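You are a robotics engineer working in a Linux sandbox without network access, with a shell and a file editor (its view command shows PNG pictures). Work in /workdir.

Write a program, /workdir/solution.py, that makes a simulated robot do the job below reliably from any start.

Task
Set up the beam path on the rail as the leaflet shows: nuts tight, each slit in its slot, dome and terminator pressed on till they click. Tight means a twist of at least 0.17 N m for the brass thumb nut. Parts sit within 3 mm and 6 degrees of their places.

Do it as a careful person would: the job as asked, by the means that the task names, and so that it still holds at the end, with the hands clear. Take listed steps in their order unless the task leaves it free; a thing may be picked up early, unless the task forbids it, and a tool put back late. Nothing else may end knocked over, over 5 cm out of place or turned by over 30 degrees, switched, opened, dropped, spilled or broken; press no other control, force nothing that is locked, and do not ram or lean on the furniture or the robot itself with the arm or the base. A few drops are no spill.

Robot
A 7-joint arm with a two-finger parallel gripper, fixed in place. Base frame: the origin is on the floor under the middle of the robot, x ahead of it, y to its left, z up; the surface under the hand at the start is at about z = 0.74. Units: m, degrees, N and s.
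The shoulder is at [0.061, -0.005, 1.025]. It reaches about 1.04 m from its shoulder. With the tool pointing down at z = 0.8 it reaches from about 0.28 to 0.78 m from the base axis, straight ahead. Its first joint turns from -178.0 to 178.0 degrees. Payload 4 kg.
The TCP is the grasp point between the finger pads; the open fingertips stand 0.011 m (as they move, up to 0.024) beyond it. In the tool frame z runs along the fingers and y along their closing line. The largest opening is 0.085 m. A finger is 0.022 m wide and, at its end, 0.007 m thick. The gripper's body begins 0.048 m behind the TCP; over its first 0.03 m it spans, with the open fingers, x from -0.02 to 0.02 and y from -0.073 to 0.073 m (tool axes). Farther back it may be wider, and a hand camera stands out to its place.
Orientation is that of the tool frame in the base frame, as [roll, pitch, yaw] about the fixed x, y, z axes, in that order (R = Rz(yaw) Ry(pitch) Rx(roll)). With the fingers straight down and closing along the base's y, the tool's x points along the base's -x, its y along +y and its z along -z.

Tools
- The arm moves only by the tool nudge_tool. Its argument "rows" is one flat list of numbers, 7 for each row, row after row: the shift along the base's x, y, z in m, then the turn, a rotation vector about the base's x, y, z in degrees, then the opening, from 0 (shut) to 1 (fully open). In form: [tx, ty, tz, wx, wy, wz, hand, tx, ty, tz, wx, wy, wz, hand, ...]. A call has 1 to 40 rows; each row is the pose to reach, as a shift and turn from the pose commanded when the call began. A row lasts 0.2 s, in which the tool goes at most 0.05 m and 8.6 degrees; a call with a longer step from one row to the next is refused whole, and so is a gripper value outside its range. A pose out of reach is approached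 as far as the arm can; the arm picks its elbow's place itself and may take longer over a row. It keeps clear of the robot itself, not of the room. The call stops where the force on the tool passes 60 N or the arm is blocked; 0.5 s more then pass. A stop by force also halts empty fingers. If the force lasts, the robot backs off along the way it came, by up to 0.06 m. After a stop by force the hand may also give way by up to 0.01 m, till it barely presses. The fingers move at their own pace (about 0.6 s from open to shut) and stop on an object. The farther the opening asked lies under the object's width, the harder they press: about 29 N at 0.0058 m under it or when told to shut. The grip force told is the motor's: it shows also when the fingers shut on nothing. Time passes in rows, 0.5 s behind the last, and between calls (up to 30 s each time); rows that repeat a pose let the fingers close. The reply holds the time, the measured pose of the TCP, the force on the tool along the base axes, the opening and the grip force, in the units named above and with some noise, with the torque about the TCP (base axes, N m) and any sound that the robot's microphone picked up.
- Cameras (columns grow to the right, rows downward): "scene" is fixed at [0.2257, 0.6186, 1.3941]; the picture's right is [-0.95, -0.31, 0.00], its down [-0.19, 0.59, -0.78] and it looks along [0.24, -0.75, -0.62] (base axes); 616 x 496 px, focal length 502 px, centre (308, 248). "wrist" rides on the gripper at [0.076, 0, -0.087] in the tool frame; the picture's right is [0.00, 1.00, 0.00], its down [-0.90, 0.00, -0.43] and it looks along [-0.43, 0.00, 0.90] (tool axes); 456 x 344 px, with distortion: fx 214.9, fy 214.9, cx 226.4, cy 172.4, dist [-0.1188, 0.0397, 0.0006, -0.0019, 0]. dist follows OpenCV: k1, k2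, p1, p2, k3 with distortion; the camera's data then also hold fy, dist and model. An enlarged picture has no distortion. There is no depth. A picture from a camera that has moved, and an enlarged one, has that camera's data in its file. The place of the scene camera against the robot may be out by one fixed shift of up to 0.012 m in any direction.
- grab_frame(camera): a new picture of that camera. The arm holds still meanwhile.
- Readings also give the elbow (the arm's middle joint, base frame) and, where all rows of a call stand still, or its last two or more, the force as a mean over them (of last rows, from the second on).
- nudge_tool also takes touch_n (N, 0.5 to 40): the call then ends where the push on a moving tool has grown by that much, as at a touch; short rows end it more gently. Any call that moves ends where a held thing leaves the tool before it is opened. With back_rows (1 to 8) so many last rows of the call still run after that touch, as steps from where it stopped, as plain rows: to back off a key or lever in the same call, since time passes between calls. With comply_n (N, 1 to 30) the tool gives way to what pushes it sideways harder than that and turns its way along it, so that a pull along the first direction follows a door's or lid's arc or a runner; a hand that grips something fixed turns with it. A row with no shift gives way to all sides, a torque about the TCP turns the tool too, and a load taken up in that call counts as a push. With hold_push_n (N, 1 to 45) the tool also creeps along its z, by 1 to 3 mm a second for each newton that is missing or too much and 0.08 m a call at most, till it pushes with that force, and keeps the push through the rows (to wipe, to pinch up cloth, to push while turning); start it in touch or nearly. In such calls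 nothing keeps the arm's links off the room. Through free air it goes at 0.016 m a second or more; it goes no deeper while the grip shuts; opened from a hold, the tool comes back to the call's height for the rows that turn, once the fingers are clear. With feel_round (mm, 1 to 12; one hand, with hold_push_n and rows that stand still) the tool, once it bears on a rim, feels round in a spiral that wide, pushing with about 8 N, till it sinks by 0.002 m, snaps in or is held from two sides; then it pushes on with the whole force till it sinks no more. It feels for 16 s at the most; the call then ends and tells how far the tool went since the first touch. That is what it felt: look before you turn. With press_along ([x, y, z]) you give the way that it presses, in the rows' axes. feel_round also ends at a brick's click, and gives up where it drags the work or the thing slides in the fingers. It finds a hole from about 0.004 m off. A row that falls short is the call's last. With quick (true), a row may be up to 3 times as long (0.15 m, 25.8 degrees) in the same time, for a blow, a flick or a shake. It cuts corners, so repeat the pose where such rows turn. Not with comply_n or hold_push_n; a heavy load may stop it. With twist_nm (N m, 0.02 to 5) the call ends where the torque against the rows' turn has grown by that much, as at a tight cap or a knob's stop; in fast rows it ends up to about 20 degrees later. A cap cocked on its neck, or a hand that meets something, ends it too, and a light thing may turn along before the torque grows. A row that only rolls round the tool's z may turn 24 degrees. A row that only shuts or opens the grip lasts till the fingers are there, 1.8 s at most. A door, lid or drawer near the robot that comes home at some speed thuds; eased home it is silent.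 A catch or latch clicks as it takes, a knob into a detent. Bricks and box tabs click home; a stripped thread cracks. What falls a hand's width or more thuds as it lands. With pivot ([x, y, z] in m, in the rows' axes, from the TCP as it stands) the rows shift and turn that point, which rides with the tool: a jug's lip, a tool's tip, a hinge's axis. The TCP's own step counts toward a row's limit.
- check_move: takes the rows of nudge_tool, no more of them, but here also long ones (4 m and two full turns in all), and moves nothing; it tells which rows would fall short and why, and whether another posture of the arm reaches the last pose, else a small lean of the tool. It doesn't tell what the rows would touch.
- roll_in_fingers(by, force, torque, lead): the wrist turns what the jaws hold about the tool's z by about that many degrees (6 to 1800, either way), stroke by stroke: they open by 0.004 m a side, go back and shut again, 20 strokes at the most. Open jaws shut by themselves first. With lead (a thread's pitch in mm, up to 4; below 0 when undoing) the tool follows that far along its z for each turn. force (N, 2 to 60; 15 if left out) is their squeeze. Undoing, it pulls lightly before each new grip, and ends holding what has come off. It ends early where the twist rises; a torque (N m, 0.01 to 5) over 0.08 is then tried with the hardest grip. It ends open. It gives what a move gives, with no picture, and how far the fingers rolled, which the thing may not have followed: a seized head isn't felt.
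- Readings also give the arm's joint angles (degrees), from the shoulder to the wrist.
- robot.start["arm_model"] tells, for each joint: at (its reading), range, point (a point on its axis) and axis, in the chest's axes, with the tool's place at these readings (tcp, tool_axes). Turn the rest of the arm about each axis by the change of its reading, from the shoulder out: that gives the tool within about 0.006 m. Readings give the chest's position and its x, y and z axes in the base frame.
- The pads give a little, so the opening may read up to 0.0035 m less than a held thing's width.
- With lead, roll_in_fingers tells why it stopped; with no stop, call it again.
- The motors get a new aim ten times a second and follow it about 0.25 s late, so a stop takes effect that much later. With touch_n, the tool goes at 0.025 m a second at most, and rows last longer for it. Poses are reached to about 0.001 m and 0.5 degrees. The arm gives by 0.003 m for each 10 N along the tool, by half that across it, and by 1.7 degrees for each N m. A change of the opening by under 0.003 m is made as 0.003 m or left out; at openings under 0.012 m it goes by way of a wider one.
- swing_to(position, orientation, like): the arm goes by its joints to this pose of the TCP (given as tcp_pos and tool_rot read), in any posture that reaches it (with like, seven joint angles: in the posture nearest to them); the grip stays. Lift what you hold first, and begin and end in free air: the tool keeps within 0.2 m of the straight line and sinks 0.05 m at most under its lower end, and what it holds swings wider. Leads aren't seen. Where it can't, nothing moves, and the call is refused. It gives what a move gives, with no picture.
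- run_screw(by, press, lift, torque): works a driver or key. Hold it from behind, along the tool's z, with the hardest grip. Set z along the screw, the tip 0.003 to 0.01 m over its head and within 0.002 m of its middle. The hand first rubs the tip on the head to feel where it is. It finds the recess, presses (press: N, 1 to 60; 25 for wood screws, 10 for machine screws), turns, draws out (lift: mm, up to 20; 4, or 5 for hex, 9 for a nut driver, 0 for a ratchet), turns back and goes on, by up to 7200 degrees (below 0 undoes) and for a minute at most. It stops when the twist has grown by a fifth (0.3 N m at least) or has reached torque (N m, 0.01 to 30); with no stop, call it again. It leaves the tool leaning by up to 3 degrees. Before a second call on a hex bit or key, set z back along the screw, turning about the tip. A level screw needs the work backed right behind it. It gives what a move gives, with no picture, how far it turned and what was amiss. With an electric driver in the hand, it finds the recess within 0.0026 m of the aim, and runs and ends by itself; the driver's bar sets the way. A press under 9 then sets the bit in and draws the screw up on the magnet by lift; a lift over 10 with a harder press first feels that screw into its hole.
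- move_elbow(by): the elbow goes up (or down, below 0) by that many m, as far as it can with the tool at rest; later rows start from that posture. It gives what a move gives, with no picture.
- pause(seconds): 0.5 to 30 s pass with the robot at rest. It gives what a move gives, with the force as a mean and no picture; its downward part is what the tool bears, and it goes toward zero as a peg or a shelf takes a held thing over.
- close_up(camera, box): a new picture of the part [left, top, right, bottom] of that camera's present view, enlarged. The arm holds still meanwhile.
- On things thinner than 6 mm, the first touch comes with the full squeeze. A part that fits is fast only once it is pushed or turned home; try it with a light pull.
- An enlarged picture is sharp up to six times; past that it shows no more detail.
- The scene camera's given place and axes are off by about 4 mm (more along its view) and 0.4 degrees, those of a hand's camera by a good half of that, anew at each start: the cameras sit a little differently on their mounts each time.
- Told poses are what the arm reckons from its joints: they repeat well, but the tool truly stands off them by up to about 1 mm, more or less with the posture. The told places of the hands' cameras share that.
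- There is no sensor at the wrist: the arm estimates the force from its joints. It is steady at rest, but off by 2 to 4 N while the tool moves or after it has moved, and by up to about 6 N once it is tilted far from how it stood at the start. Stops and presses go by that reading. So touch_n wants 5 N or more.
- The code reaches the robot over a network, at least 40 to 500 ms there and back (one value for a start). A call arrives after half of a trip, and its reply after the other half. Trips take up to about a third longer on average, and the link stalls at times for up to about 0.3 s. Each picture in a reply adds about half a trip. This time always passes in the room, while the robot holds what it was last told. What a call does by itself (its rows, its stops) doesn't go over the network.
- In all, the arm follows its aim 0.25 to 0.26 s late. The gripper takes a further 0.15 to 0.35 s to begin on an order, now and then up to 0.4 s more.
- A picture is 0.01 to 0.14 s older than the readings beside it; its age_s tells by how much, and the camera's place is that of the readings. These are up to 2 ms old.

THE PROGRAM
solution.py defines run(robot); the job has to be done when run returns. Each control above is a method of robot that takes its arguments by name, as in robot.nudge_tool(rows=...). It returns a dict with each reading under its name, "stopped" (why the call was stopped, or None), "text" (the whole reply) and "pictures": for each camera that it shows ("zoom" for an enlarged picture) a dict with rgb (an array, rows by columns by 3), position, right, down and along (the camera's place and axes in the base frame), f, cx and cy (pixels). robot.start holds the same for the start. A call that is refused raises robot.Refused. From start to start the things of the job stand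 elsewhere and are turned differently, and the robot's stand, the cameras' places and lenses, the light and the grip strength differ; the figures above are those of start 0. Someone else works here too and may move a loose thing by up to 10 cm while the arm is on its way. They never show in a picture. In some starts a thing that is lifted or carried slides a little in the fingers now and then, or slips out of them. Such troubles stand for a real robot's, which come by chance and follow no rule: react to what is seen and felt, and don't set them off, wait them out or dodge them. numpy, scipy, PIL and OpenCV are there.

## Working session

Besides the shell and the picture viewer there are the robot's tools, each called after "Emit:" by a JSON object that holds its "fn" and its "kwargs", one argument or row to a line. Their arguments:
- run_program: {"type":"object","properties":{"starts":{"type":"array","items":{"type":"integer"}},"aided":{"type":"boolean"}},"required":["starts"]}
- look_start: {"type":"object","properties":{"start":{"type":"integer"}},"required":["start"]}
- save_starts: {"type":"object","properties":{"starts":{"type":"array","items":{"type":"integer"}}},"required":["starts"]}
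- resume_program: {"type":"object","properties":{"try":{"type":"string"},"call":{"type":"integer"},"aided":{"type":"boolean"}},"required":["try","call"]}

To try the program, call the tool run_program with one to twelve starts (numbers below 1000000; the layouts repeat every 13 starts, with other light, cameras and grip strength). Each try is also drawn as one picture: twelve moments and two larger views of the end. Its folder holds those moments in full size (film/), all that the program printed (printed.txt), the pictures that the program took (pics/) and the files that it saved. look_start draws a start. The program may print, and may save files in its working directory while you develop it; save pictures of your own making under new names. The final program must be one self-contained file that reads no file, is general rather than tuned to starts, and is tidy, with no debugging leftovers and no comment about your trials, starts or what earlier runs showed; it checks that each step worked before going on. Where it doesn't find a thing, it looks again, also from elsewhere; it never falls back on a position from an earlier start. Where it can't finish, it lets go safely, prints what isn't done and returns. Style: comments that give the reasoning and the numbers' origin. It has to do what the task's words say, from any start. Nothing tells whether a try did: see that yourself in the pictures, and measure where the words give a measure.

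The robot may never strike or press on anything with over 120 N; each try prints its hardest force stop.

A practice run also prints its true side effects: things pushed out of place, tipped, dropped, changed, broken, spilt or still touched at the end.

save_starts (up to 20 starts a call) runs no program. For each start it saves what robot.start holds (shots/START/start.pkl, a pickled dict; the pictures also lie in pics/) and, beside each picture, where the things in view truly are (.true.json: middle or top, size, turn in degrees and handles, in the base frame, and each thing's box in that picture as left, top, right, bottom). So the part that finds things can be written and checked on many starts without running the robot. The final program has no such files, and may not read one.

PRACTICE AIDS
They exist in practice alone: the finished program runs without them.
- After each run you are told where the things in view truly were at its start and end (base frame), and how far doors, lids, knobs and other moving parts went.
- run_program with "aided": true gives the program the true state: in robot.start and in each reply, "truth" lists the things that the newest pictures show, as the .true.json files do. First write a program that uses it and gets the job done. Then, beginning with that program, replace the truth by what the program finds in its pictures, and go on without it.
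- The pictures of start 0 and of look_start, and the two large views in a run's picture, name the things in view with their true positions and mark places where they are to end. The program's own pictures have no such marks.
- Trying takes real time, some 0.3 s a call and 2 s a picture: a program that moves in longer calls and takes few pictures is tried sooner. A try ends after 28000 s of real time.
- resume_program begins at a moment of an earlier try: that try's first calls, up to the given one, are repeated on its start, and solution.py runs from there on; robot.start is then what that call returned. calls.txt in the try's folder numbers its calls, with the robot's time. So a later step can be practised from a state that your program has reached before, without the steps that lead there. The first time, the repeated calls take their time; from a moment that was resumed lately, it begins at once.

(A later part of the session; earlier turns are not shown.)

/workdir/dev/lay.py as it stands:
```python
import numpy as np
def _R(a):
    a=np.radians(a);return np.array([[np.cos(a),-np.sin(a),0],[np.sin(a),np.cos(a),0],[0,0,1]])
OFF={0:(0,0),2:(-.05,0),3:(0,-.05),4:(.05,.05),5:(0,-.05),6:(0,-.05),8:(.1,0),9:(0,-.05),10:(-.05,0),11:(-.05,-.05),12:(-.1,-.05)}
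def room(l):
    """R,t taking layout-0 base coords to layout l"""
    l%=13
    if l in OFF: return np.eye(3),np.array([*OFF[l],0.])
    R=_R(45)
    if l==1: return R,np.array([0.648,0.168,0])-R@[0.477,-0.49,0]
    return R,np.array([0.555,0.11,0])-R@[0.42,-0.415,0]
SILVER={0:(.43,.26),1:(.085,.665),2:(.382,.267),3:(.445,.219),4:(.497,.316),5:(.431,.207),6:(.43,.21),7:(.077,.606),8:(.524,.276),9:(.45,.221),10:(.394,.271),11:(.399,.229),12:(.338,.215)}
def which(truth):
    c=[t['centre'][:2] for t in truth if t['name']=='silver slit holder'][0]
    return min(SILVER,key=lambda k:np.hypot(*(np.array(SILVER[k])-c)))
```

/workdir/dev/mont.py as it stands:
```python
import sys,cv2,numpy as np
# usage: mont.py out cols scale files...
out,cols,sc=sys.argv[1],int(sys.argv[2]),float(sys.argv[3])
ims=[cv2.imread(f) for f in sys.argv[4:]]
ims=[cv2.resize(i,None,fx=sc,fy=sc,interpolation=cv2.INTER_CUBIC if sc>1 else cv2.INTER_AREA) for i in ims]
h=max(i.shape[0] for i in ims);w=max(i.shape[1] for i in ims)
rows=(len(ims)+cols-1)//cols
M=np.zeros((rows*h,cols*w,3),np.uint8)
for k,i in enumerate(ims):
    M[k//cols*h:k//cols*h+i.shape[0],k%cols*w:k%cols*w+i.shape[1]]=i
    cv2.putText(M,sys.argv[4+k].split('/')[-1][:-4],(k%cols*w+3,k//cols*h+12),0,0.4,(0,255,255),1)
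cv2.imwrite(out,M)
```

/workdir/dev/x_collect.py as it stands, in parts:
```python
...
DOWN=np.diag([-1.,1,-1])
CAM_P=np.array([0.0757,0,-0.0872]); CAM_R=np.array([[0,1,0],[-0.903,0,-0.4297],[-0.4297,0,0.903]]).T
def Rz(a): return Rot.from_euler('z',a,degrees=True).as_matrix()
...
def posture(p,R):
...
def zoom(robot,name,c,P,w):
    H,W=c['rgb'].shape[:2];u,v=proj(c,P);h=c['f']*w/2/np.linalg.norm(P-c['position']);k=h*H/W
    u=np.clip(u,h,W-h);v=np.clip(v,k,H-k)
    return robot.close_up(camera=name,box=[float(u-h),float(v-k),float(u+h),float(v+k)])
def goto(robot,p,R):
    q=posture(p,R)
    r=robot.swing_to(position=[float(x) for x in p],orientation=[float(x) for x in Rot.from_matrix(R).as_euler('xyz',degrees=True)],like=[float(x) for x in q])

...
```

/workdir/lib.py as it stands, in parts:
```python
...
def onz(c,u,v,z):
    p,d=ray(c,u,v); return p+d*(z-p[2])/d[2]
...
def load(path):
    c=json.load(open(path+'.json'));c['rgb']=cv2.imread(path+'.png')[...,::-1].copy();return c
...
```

View /workdir/pics/m0.png

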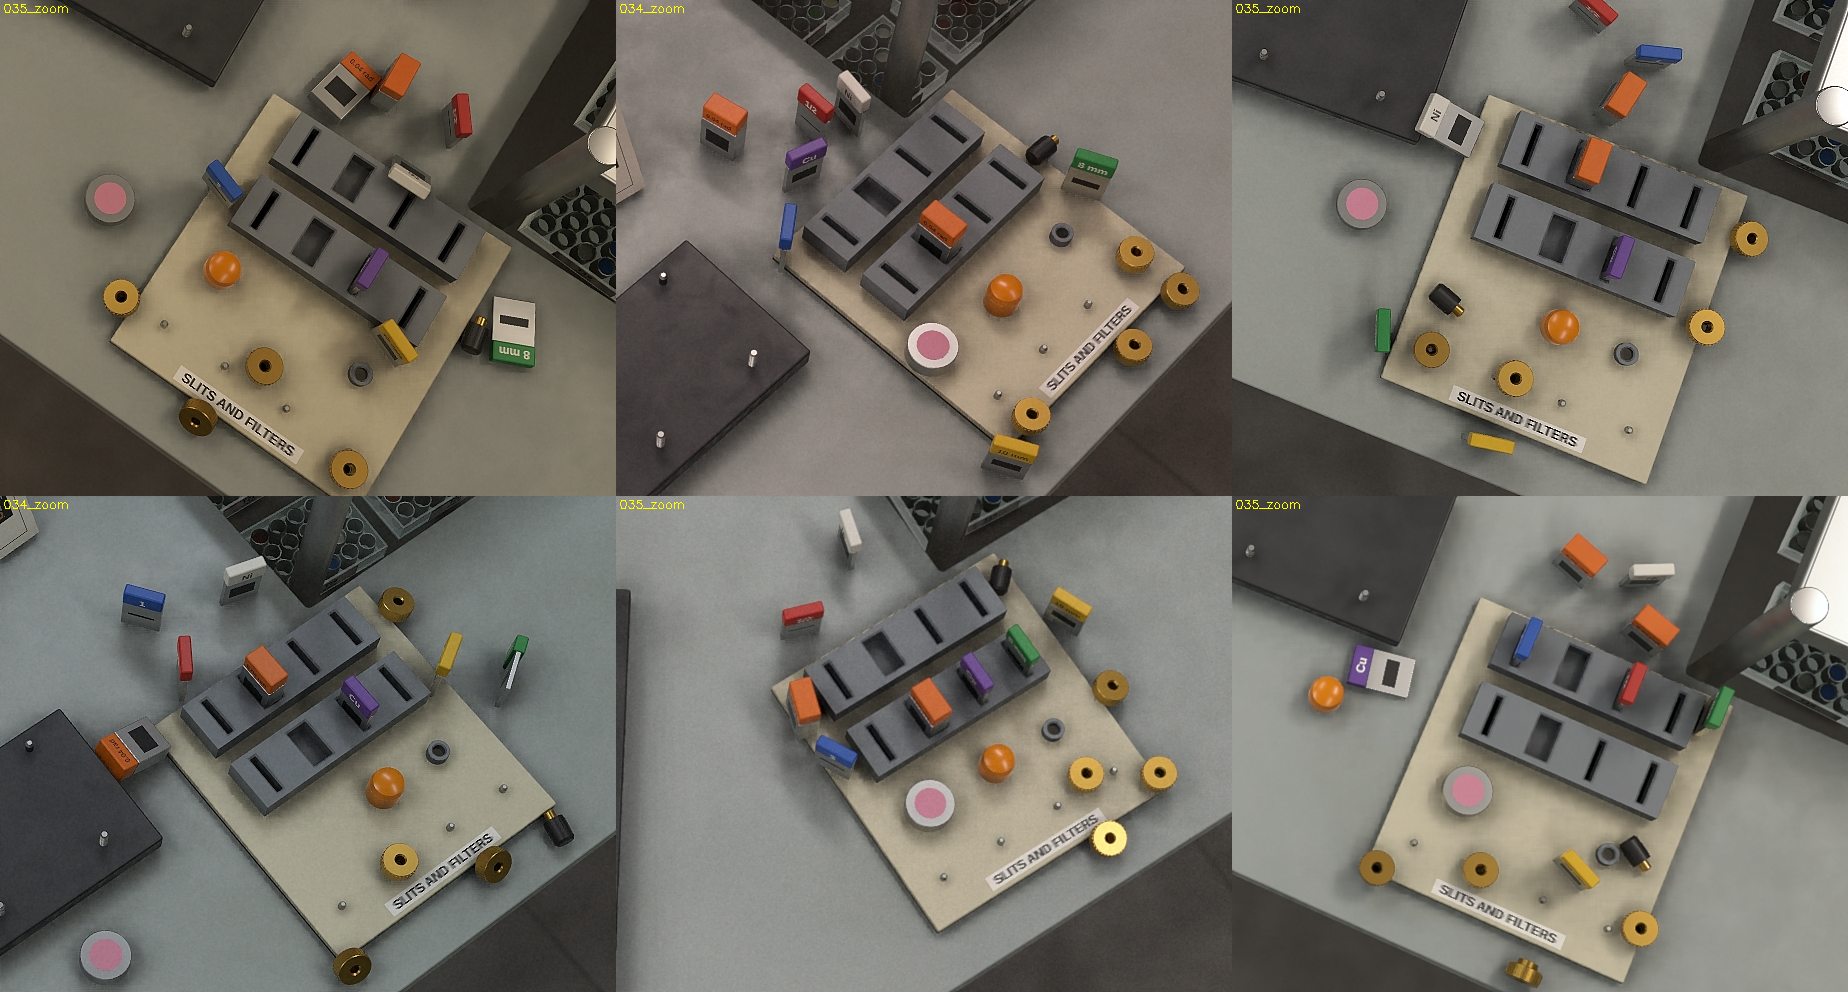

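View /workdir/pics/m1.png

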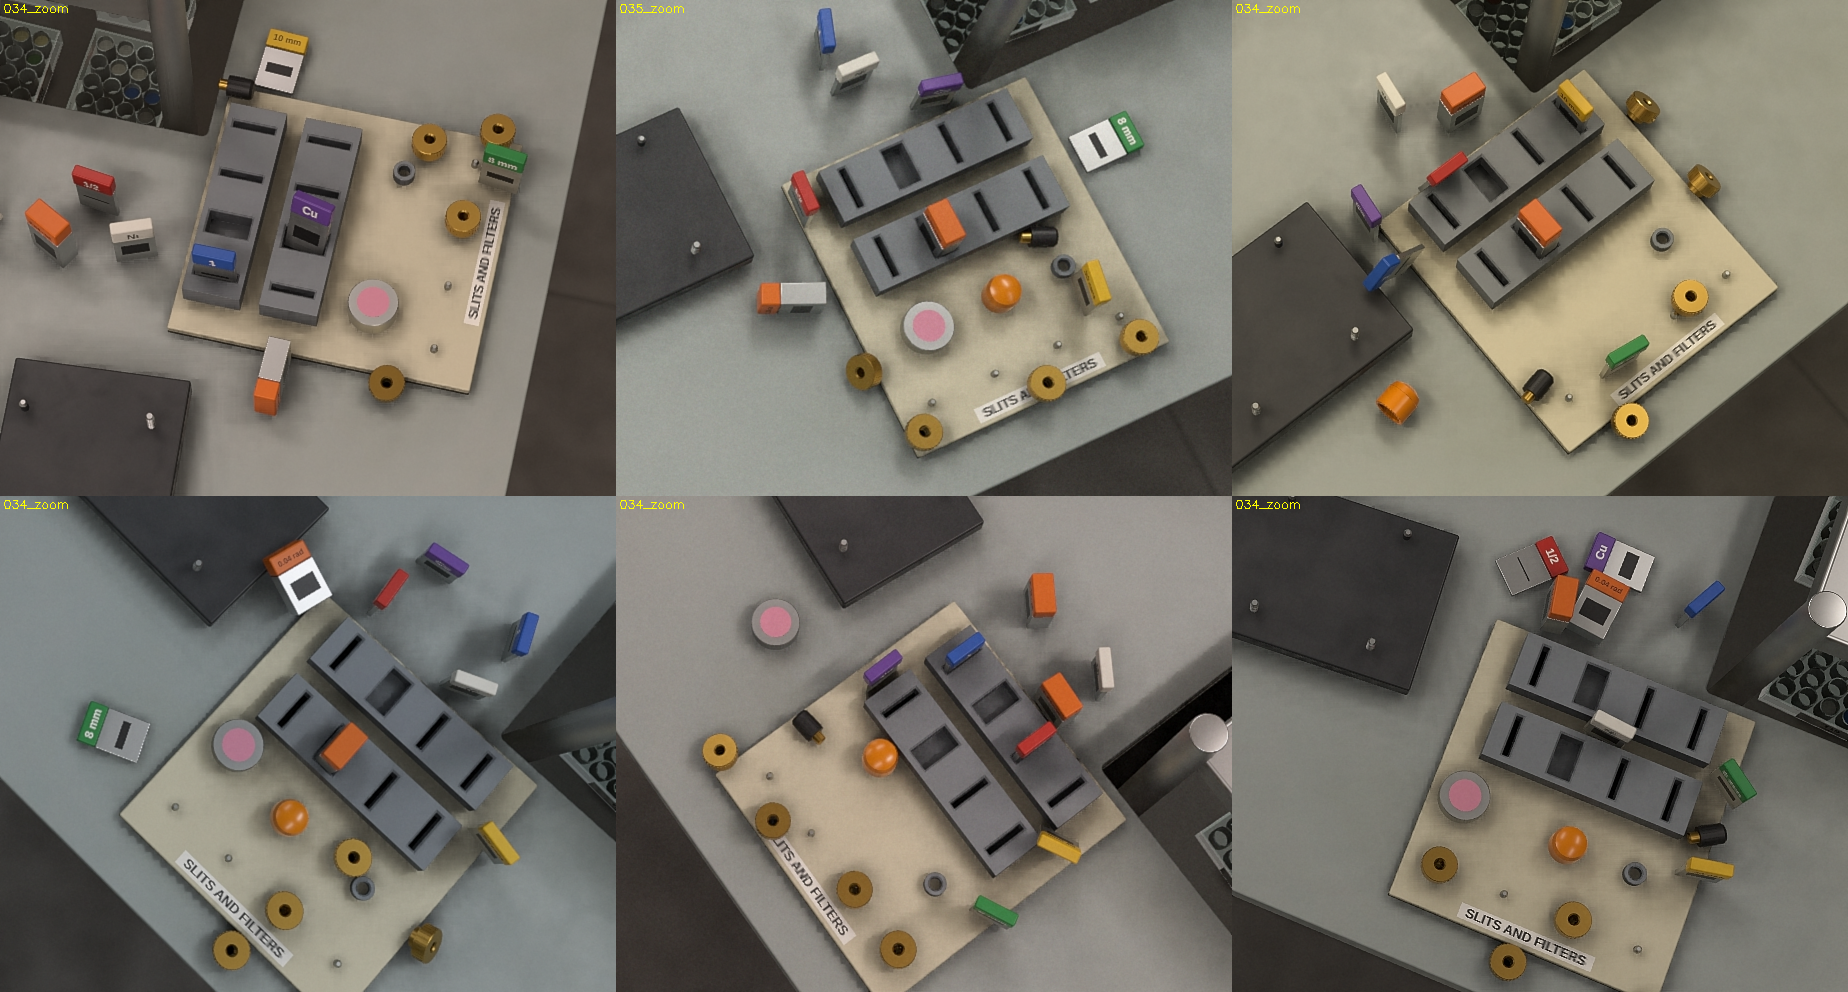

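View /workdir/pics/m2.png

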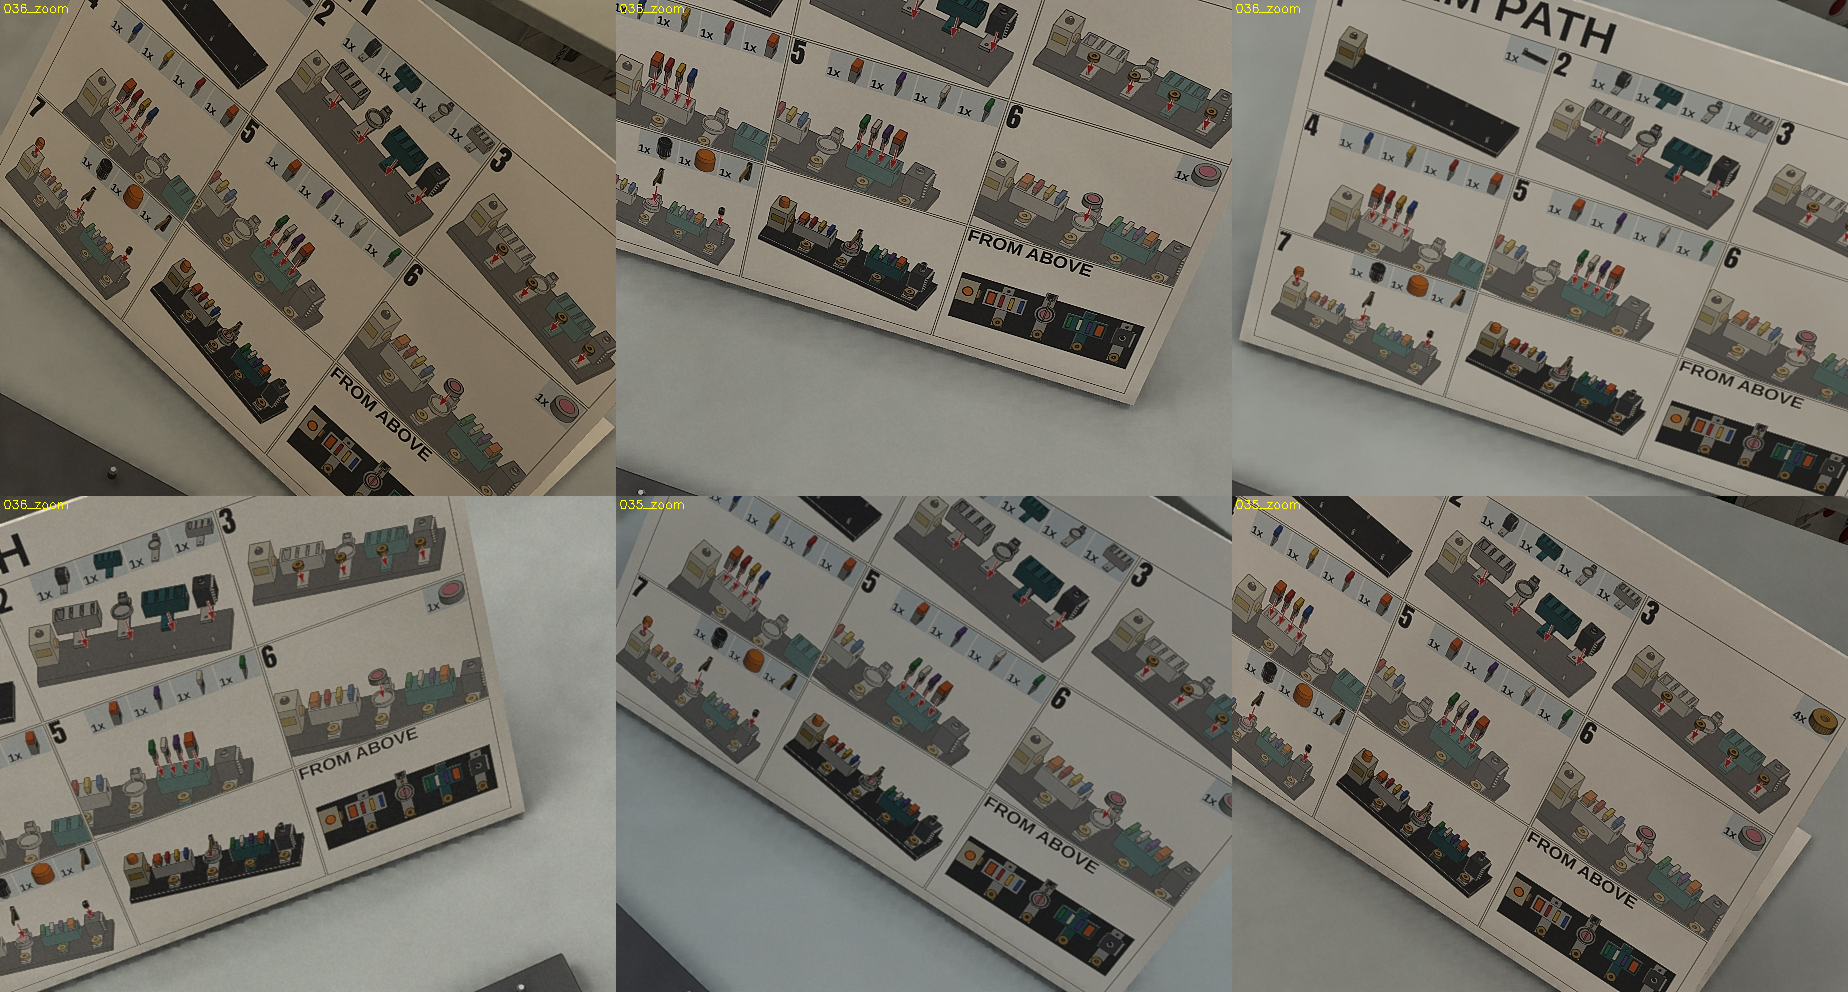

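```bash
cd /workdir
python - <<'E'
from lib import *
c=load('runs/006_start9/pics/034_zoom')
for n,(u,v) in dict(dome=(166,402),term=(306,385),nut1=(411,107),nut2=(472,181),nut3=(458,296),green=(396,352),orange=(305,222)).items(): print(n,onz(c,u,v,0.755).round(3))
c=load('runs/006_start6/pics/035_zoom')
for n,(u,v) in dict(dome=(94,196),nut=(292,476),term=(403,356),purple=(150,175)).items(): print(n,onz(c,u,v,0.755).round(3))
E
cat > dev/x_close.py <<'E'
def at(robot,T,az,h,back,tilt=0):
    """camera azimuth az (tool x), TCP at height h"""
    R=Rz(az+180)@Rot.from_euler('y',tilt,degrees=True).as_matrix()@DOWN
    C=np.array([T[0]+back*np.cos(np.radians(az)),T[1]+back*np.sin(np.radians(az)),0]);p=C-R@CAM_P;p[2]=h
    if posture(p,R) is None: print('skip',az);return None
    goto(robot,p,R)
    return robot.grab_frame(camera='wrist')['pictures']['wrist']
def run(robot):
    l=which(robot.start['truth'])
    if l==9:
        for az in (100,160,-150):
            c=at(robot,[0.40,-0.42,0],az,0.86,0.08)
            if c:
                for P in ([0.445,-0.345,0.75],[0.371,-0.42,0.755],[0.367,-0.488,0.771],[0.477,-0.5,0.78]): zoom(robot,'wrist',c,np.array(P),0.085)
        c=at(robot,[0.42,-0.6,0],170,0.86,0.08)
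        for P in ([0.44,-0.62,0.75],[0.5,-0.62,0.755],[0.42,-0.58,0.755]): zoom(robot,'wrist',c,np.array(P),0.085)
    if l==6:
        for az in (60,160,-100):
            c=at(robot,[0.44,-0.38,0],az,0.85,0.1)
            if c:
                for P in ([0.455,-0.345,0.75],[0.479,-0.375,0.744],[0.42,-0.465,0.755],[0.342,-0.427,0.755]): zoom(robot,'wrist',c,np.array(P),0.085)
        for az in (150,-130):
            c=at(robot,[0.32,-0.53,0],az,0.85,0.08)
            if c:
                for P in ([0.31,-0.54,0.75],[0.41,-0.59,0.755],[0.396,-0.555,0.771]): zoom(robot,'wrist',c,np.array(P),0.08)
    if l==0:
        for az in (-100,170,100):
            c=at(robot,[0.59,0.11,0],az,0.9,0.13,0)
            if c:
                for P in ([0.60,0.062,0.828],[0.595,0.156,0.815],[0.523,0.208,0.775],[0.45,0.157,0.765]): zoom(robot,'wrist',c,np.array(P),0.08)
        for az in (90,0):
            R=Rz(az+180+17)@DOWN;p=np.array([0.4,0.0,0.95]);goto(robot,p,R)
            for g in (1,0.35,0):
                robot.nudge_tool(rows=[0,0,0,0,0,0,g]*2)
                c=robot.grab_frame(camera='scene')['pictures']['scene'];zoom(robot,'scene',c,p+[0,0,0.1],0.36)
                if az==0:
                    r=robot.close_up(camera='wrist',box=[110,170,346,344]);print(r.get('grip_width'),list(r))
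                    robot.close_up(camera='wrist',box=[170,185,284,271])
E
cat dev/lay.py dev/x_collect.py dev/x_close.py > solution.py
```

```text
dome [ 0.445 -0.339  0.755]
term [ 0.393 -0.425  0.755]
nut1 [ 0.508 -0.622  0.755]
nut2 [ 0.436 -0.619  0.755]
nut3 [ 0.376 -0.553  0.755]
green [ 0.372 -0.491  0.755]
orange [ 0.488 -0.503  0.755]
dome [ 0.443 -0.335  0.755]
nut [ 0.316 -0.541  0.755]
term [ 0.427 -0.581  0.755]
purple [ 0.474 -0.366  0.755]
```

Emit:
{"fn": "run_program", "kwargs": {
  "starts": [0,6,9],
  "aided": true
}}

```text
start 0: the program ran to its end; ended at 41 s after 44 calls; force stops 0; side effects: none; picture: runs/007_start0/film.png
truly, at the start (base frame, m): alignment rail middle [0.577, -0.126, 0.788], turned -94.0 degrees; silver slit holder middle [0.43, 0.26, 0.772], turned -90.0 degrees; sample stage middle [0.439, 0.157, 0.762], turned -90.0 degrees; teal slit holder middle [0.58, 0.26, 0.772], turned -90.0 degrees; strip detector middle [0.58, 0.156, 0.783], turned -90.0 degrees; brass scatter screen middle [0.523, 0.208, 0.774], turned -90.0 degrees; orange foil cassette middle [0.573, -0.379, 0.763], turned 19.0 degrees; red divergence slit middle [0.59, -0.487, 0.755], turned -125.0 degrees; yellow beam mask middle [0.502, -0.559, 0.771], turned -111.0 degrees; blue guard slit middle [0.651, -0.422, 0.763], turned -134.0 degrees; green receiving slit middle [0.549, -0.564, 0.771], turned -172.0 degrees; white beta filter middle [0.609, -0.435, 0.763], turned 134.0 degrees; purple attenuator middle [0.477, -0.49, 0.774], turned -90.0 degrees; orange foil cassette middle [0.477, -0.45, 0.774], turned -90.0 degrees; pink powder mount middle [0.441, -0.355, 0.751], turned -71.0 degrees; brass thumb nut middle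 [0.331, -0.424, 0.749], turned -72.0 degrees
truly, at the end (base frame, m): alignment rail middle [0.577, -0.126, 0.788], turned -94.0 degrees; silver slit holder middle [0.43, 0.26, 0.772], turned -90.0 degrees; sample stage middle [0.439, 0.157, 0.762], turned -90.0 degrees; teal slit holder middle [0.58, 0.26, 0.772], turned -90.0 degrees; strip detector middle [0.58, 0.156, 0.783], turned -90.0 degrees; brass scatter screen middle [0.523, 0.208, 0.774], turned -90.0 degrees; orange foil cassette middle [0.573, -0.379, 0.763], turned 19.0 degrees; red divergence slit middle [0.59, -0.487, 0.755], turned -125.0 degrees; blue guard slit middle [0.651, -0.422, 0.763], turned -134.0 degrees; white beta filter middle [0.609, -0.435, 0.763], turned 134.0 degrees; orange foil cassette middle [0.477, -0.45, 0.774], turned -90.0 degrees; pink powder mount middle [0.441, -0.355, 0.751], turned -71.0 degrees; brass thumb nut middle [0.331, -0.424, 0.749], turned -72.0 degrees; brass thumb nut middle [0.424, -0.569, 0.755], turned -153.0 degrees; brass thumb nut middle [0.347, -0.48, 0.755], turned 27.0 degrees; brass thumb nut middle [0.347, -0.565, 0.755], turned -34.0 degrees
None ['stopped', 'text', '1.77 times; it has an f, cx and cy of its own', 'truth', 'pictures']
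None ['stopped', 'text', '1.77 times; it has an f, cx and cy of its own', 'truth', 'pictures']
None ['stopped', 'text', '1.77 times; it has an f, cx and cy of its own', 'truth', 'pictures']

start 6: the program ran to its end; ended at 54 s after 28 calls; force stops 0; side effects: none; picture: runs/007_start6/film.png
truly, at the start (base frame, m): alignment rail middle [0.554, -0.159, 0.788], turned -88.0 degrees; silver slit holder middle [0.43, 0.21, 0.772], turned -90.0 degrees; sample stage middle [0.439, -0.03, 0.754], turned -3.0 degrees; teal slit holder middle [0.58, 0.21, 0.772], turned -90.0 degrees; strip detector middle [0.58, 0.106, 0.783], turned -90.0 degrees; brass scatter screen middle [0.523, 0.158, 0.774], turned -90.0 degrees; orange foil cassette middle [0.61, -0.475, 0.763], turned -19.0 degrees; red divergence slit middle [0.533, -0.54, 0.774], turned -90.0 degrees; yellow beam mask middle [0.396, -0.555, 0.771], turned 155.0 degrees; blue guard slit middle [0.533, -0.46, 0.774], turned -90.0 degrees; green receiving slit middle [0.543, -0.603, 0.771], turned 89.0 degrees; white beta filter middle [0.619, -0.524, 0.763], turned -154.0 degrees; purple attenuator middle [0.479, -0.375, 0.744], turned -79.0 degrees; orange foil cassette middle [0.582, -0.541, 0.763], turned -17.0 degrees; pink powder mount middle [0.42, -0.465, 0.755], turned -90.0 degrees; brass thumb nut middle [0.342, -0.427, 0.755], turned -76.0 degrees
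truly, at the end (base frame, m): alignment rail middle [0.554, -0.159, 0.788], turned -88.0 degrees; silver slit holder middle [0.43, 0.21, 0.772], turned -90.0 degrees; sample stage middle [0.439, -0.03, 0.754], turned -3.0 degrees; teal slit holder middle [0.58, 0.21, 0.772], turned -90.0 degrees; strip detector middle [0.58, 0.106, 0.783], turned -90.0 degrees; brass scatter screen middle [0.523, 0.158, 0.774], turned -90.0 degrees; orange foil cassette middle [0.61, -0.475, 0.763], turned -19.0 degrees; red divergence slit middle [0.533, -0.54, 0.774], turned -90.0 degrees; yellow beam mask middle [0.396, -0.555, 0.771], turned 155.0 degrees; blue guard slit middle [0.533, -0.46, 0.774], turned -90.0 degrees; green receiving slit middle [0.543, -0.603, 0.771], turned 89.0 degrees; white beta filter middle [0.619, -0.524, 0.763], turned -154.0 degrees; purple attenuator middle [0.479, -0.375, 0.744], turned -79.0 degrees; orange foil cassette middle [0.582, -0.541, 0.763], turned -17.0 degrees; pink powder mount middle [0.42, -0.465, 0.755], turned -90.0 degrees; brass thumb nut middle [0.342, -0.427, 0.755], turned -76.0 degrees

start 9: the program ran to its end; ended at 41 s after 23 calls; force stops 0; side effects: none; picture: runs/007_start9/film.png
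truly, at the start (base frame, m): alignment rail middle [0.54, -0.17, 0.788], turned -90.0 degrees; silver slit holder middle [0.45, 0.221, 0.772], turned -93.0 degrees; sample stage middle [0.453, 0.118, 0.762], turned -93.0 degrees; teal slit holder middle [0.599, 0.213, 0.772], turned -93.0 degrees; strip detector middle [0.594, 0.109, 0.783], turned -93.0 degrees; brass scatter screen middle [0.539, 0.164, 0.774], turned -93.0 degrees; orange foil cassette middle [0.591, -0.524, 0.763], turned -5.0 degrees; red divergence slit middle [0.555, -0.475, 0.77], turned 0.0 degrees; yellow beam mask middle [0.533, -0.58, 0.774], turned -90.0 degrees; blue guard slit middle [0.521, -0.405, 0.766], turned -180.0 degrees; green receiving slit middle [0.367, -0.488, 0.771], turned -8.0 degrees; white beta filter middle [0.623, -0.482, 0.763], turned -99.0 degrees; purple attenuator middle [0.566, -0.414, 0.763], turned 83.0 degrees; orange foil cassette middle [0.477, -0.5, 0.774], turned -90.0 degrees; pink powder mount middle [0.359, -0.271, 0.747], turned 127.0 degrees; brass thumb nut middle [0.332, -0.468, 0.749], turned -137.0 degrees
truly, at the end (base frame, m): alignment rail middle [0.54, -0.17, 0.788], turned -90.0 degrees; silver slit holder middle [0.45, 0.221, 0.772], turned -93.0 degrees; sample stage middle [0.453, 0.118, 0.762], turned -93.0 degrees; teal slit holder middle [0.599, 0.213, 0.772], turned -93.0 degrees; strip detector middle [0.594, 0.109, 0.783], turned -93.0 degrees; brass scatter screen middle [0.539, 0.164, 0.774], turned -93.0 degrees; orange foil cassette middle [0.591, -0.524, 0.763], turned -5.0 degrees; red divergence slit middle [0.555, -0.475, 0.77], turned 0.0 degrees; yellow beam mask middle [0.533, -0.58, 0.774], turned -90.0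 degrees; blue guard slit middle [0.521, -0.405, 0.766], turned -180.0 degrees; green receiving slit middle [0.367, -0.488, 0.771], turned -8.0 degrees; white beta filter middle [0.623, -0.482, 0.763], turned -99.0 degrees; purple attenuator middle [0.566, -0.414, 0.763], turned 83.0 degrees; orange foil cassette middle [0.477, -0.5, 0.774], turned -90.0 degrees; pink powder mount middle [0.359, -0.271, 0.747], turned 127.0 degrees; brass thumb nut middle [0.332, -0.468, 0.749], turned -137.0 degrees
```

```bash
cd /workdir; python dev/mont.py pics/m0.png 6 0.7 runs/007_start9/pics/*zoom.png runs/007_start6/pics/*zoom.png;  python dev/mont.py pics/m1.png 6 0.7 runs/007_start0/pics/*zoom.png
```

```text
(no output)
```

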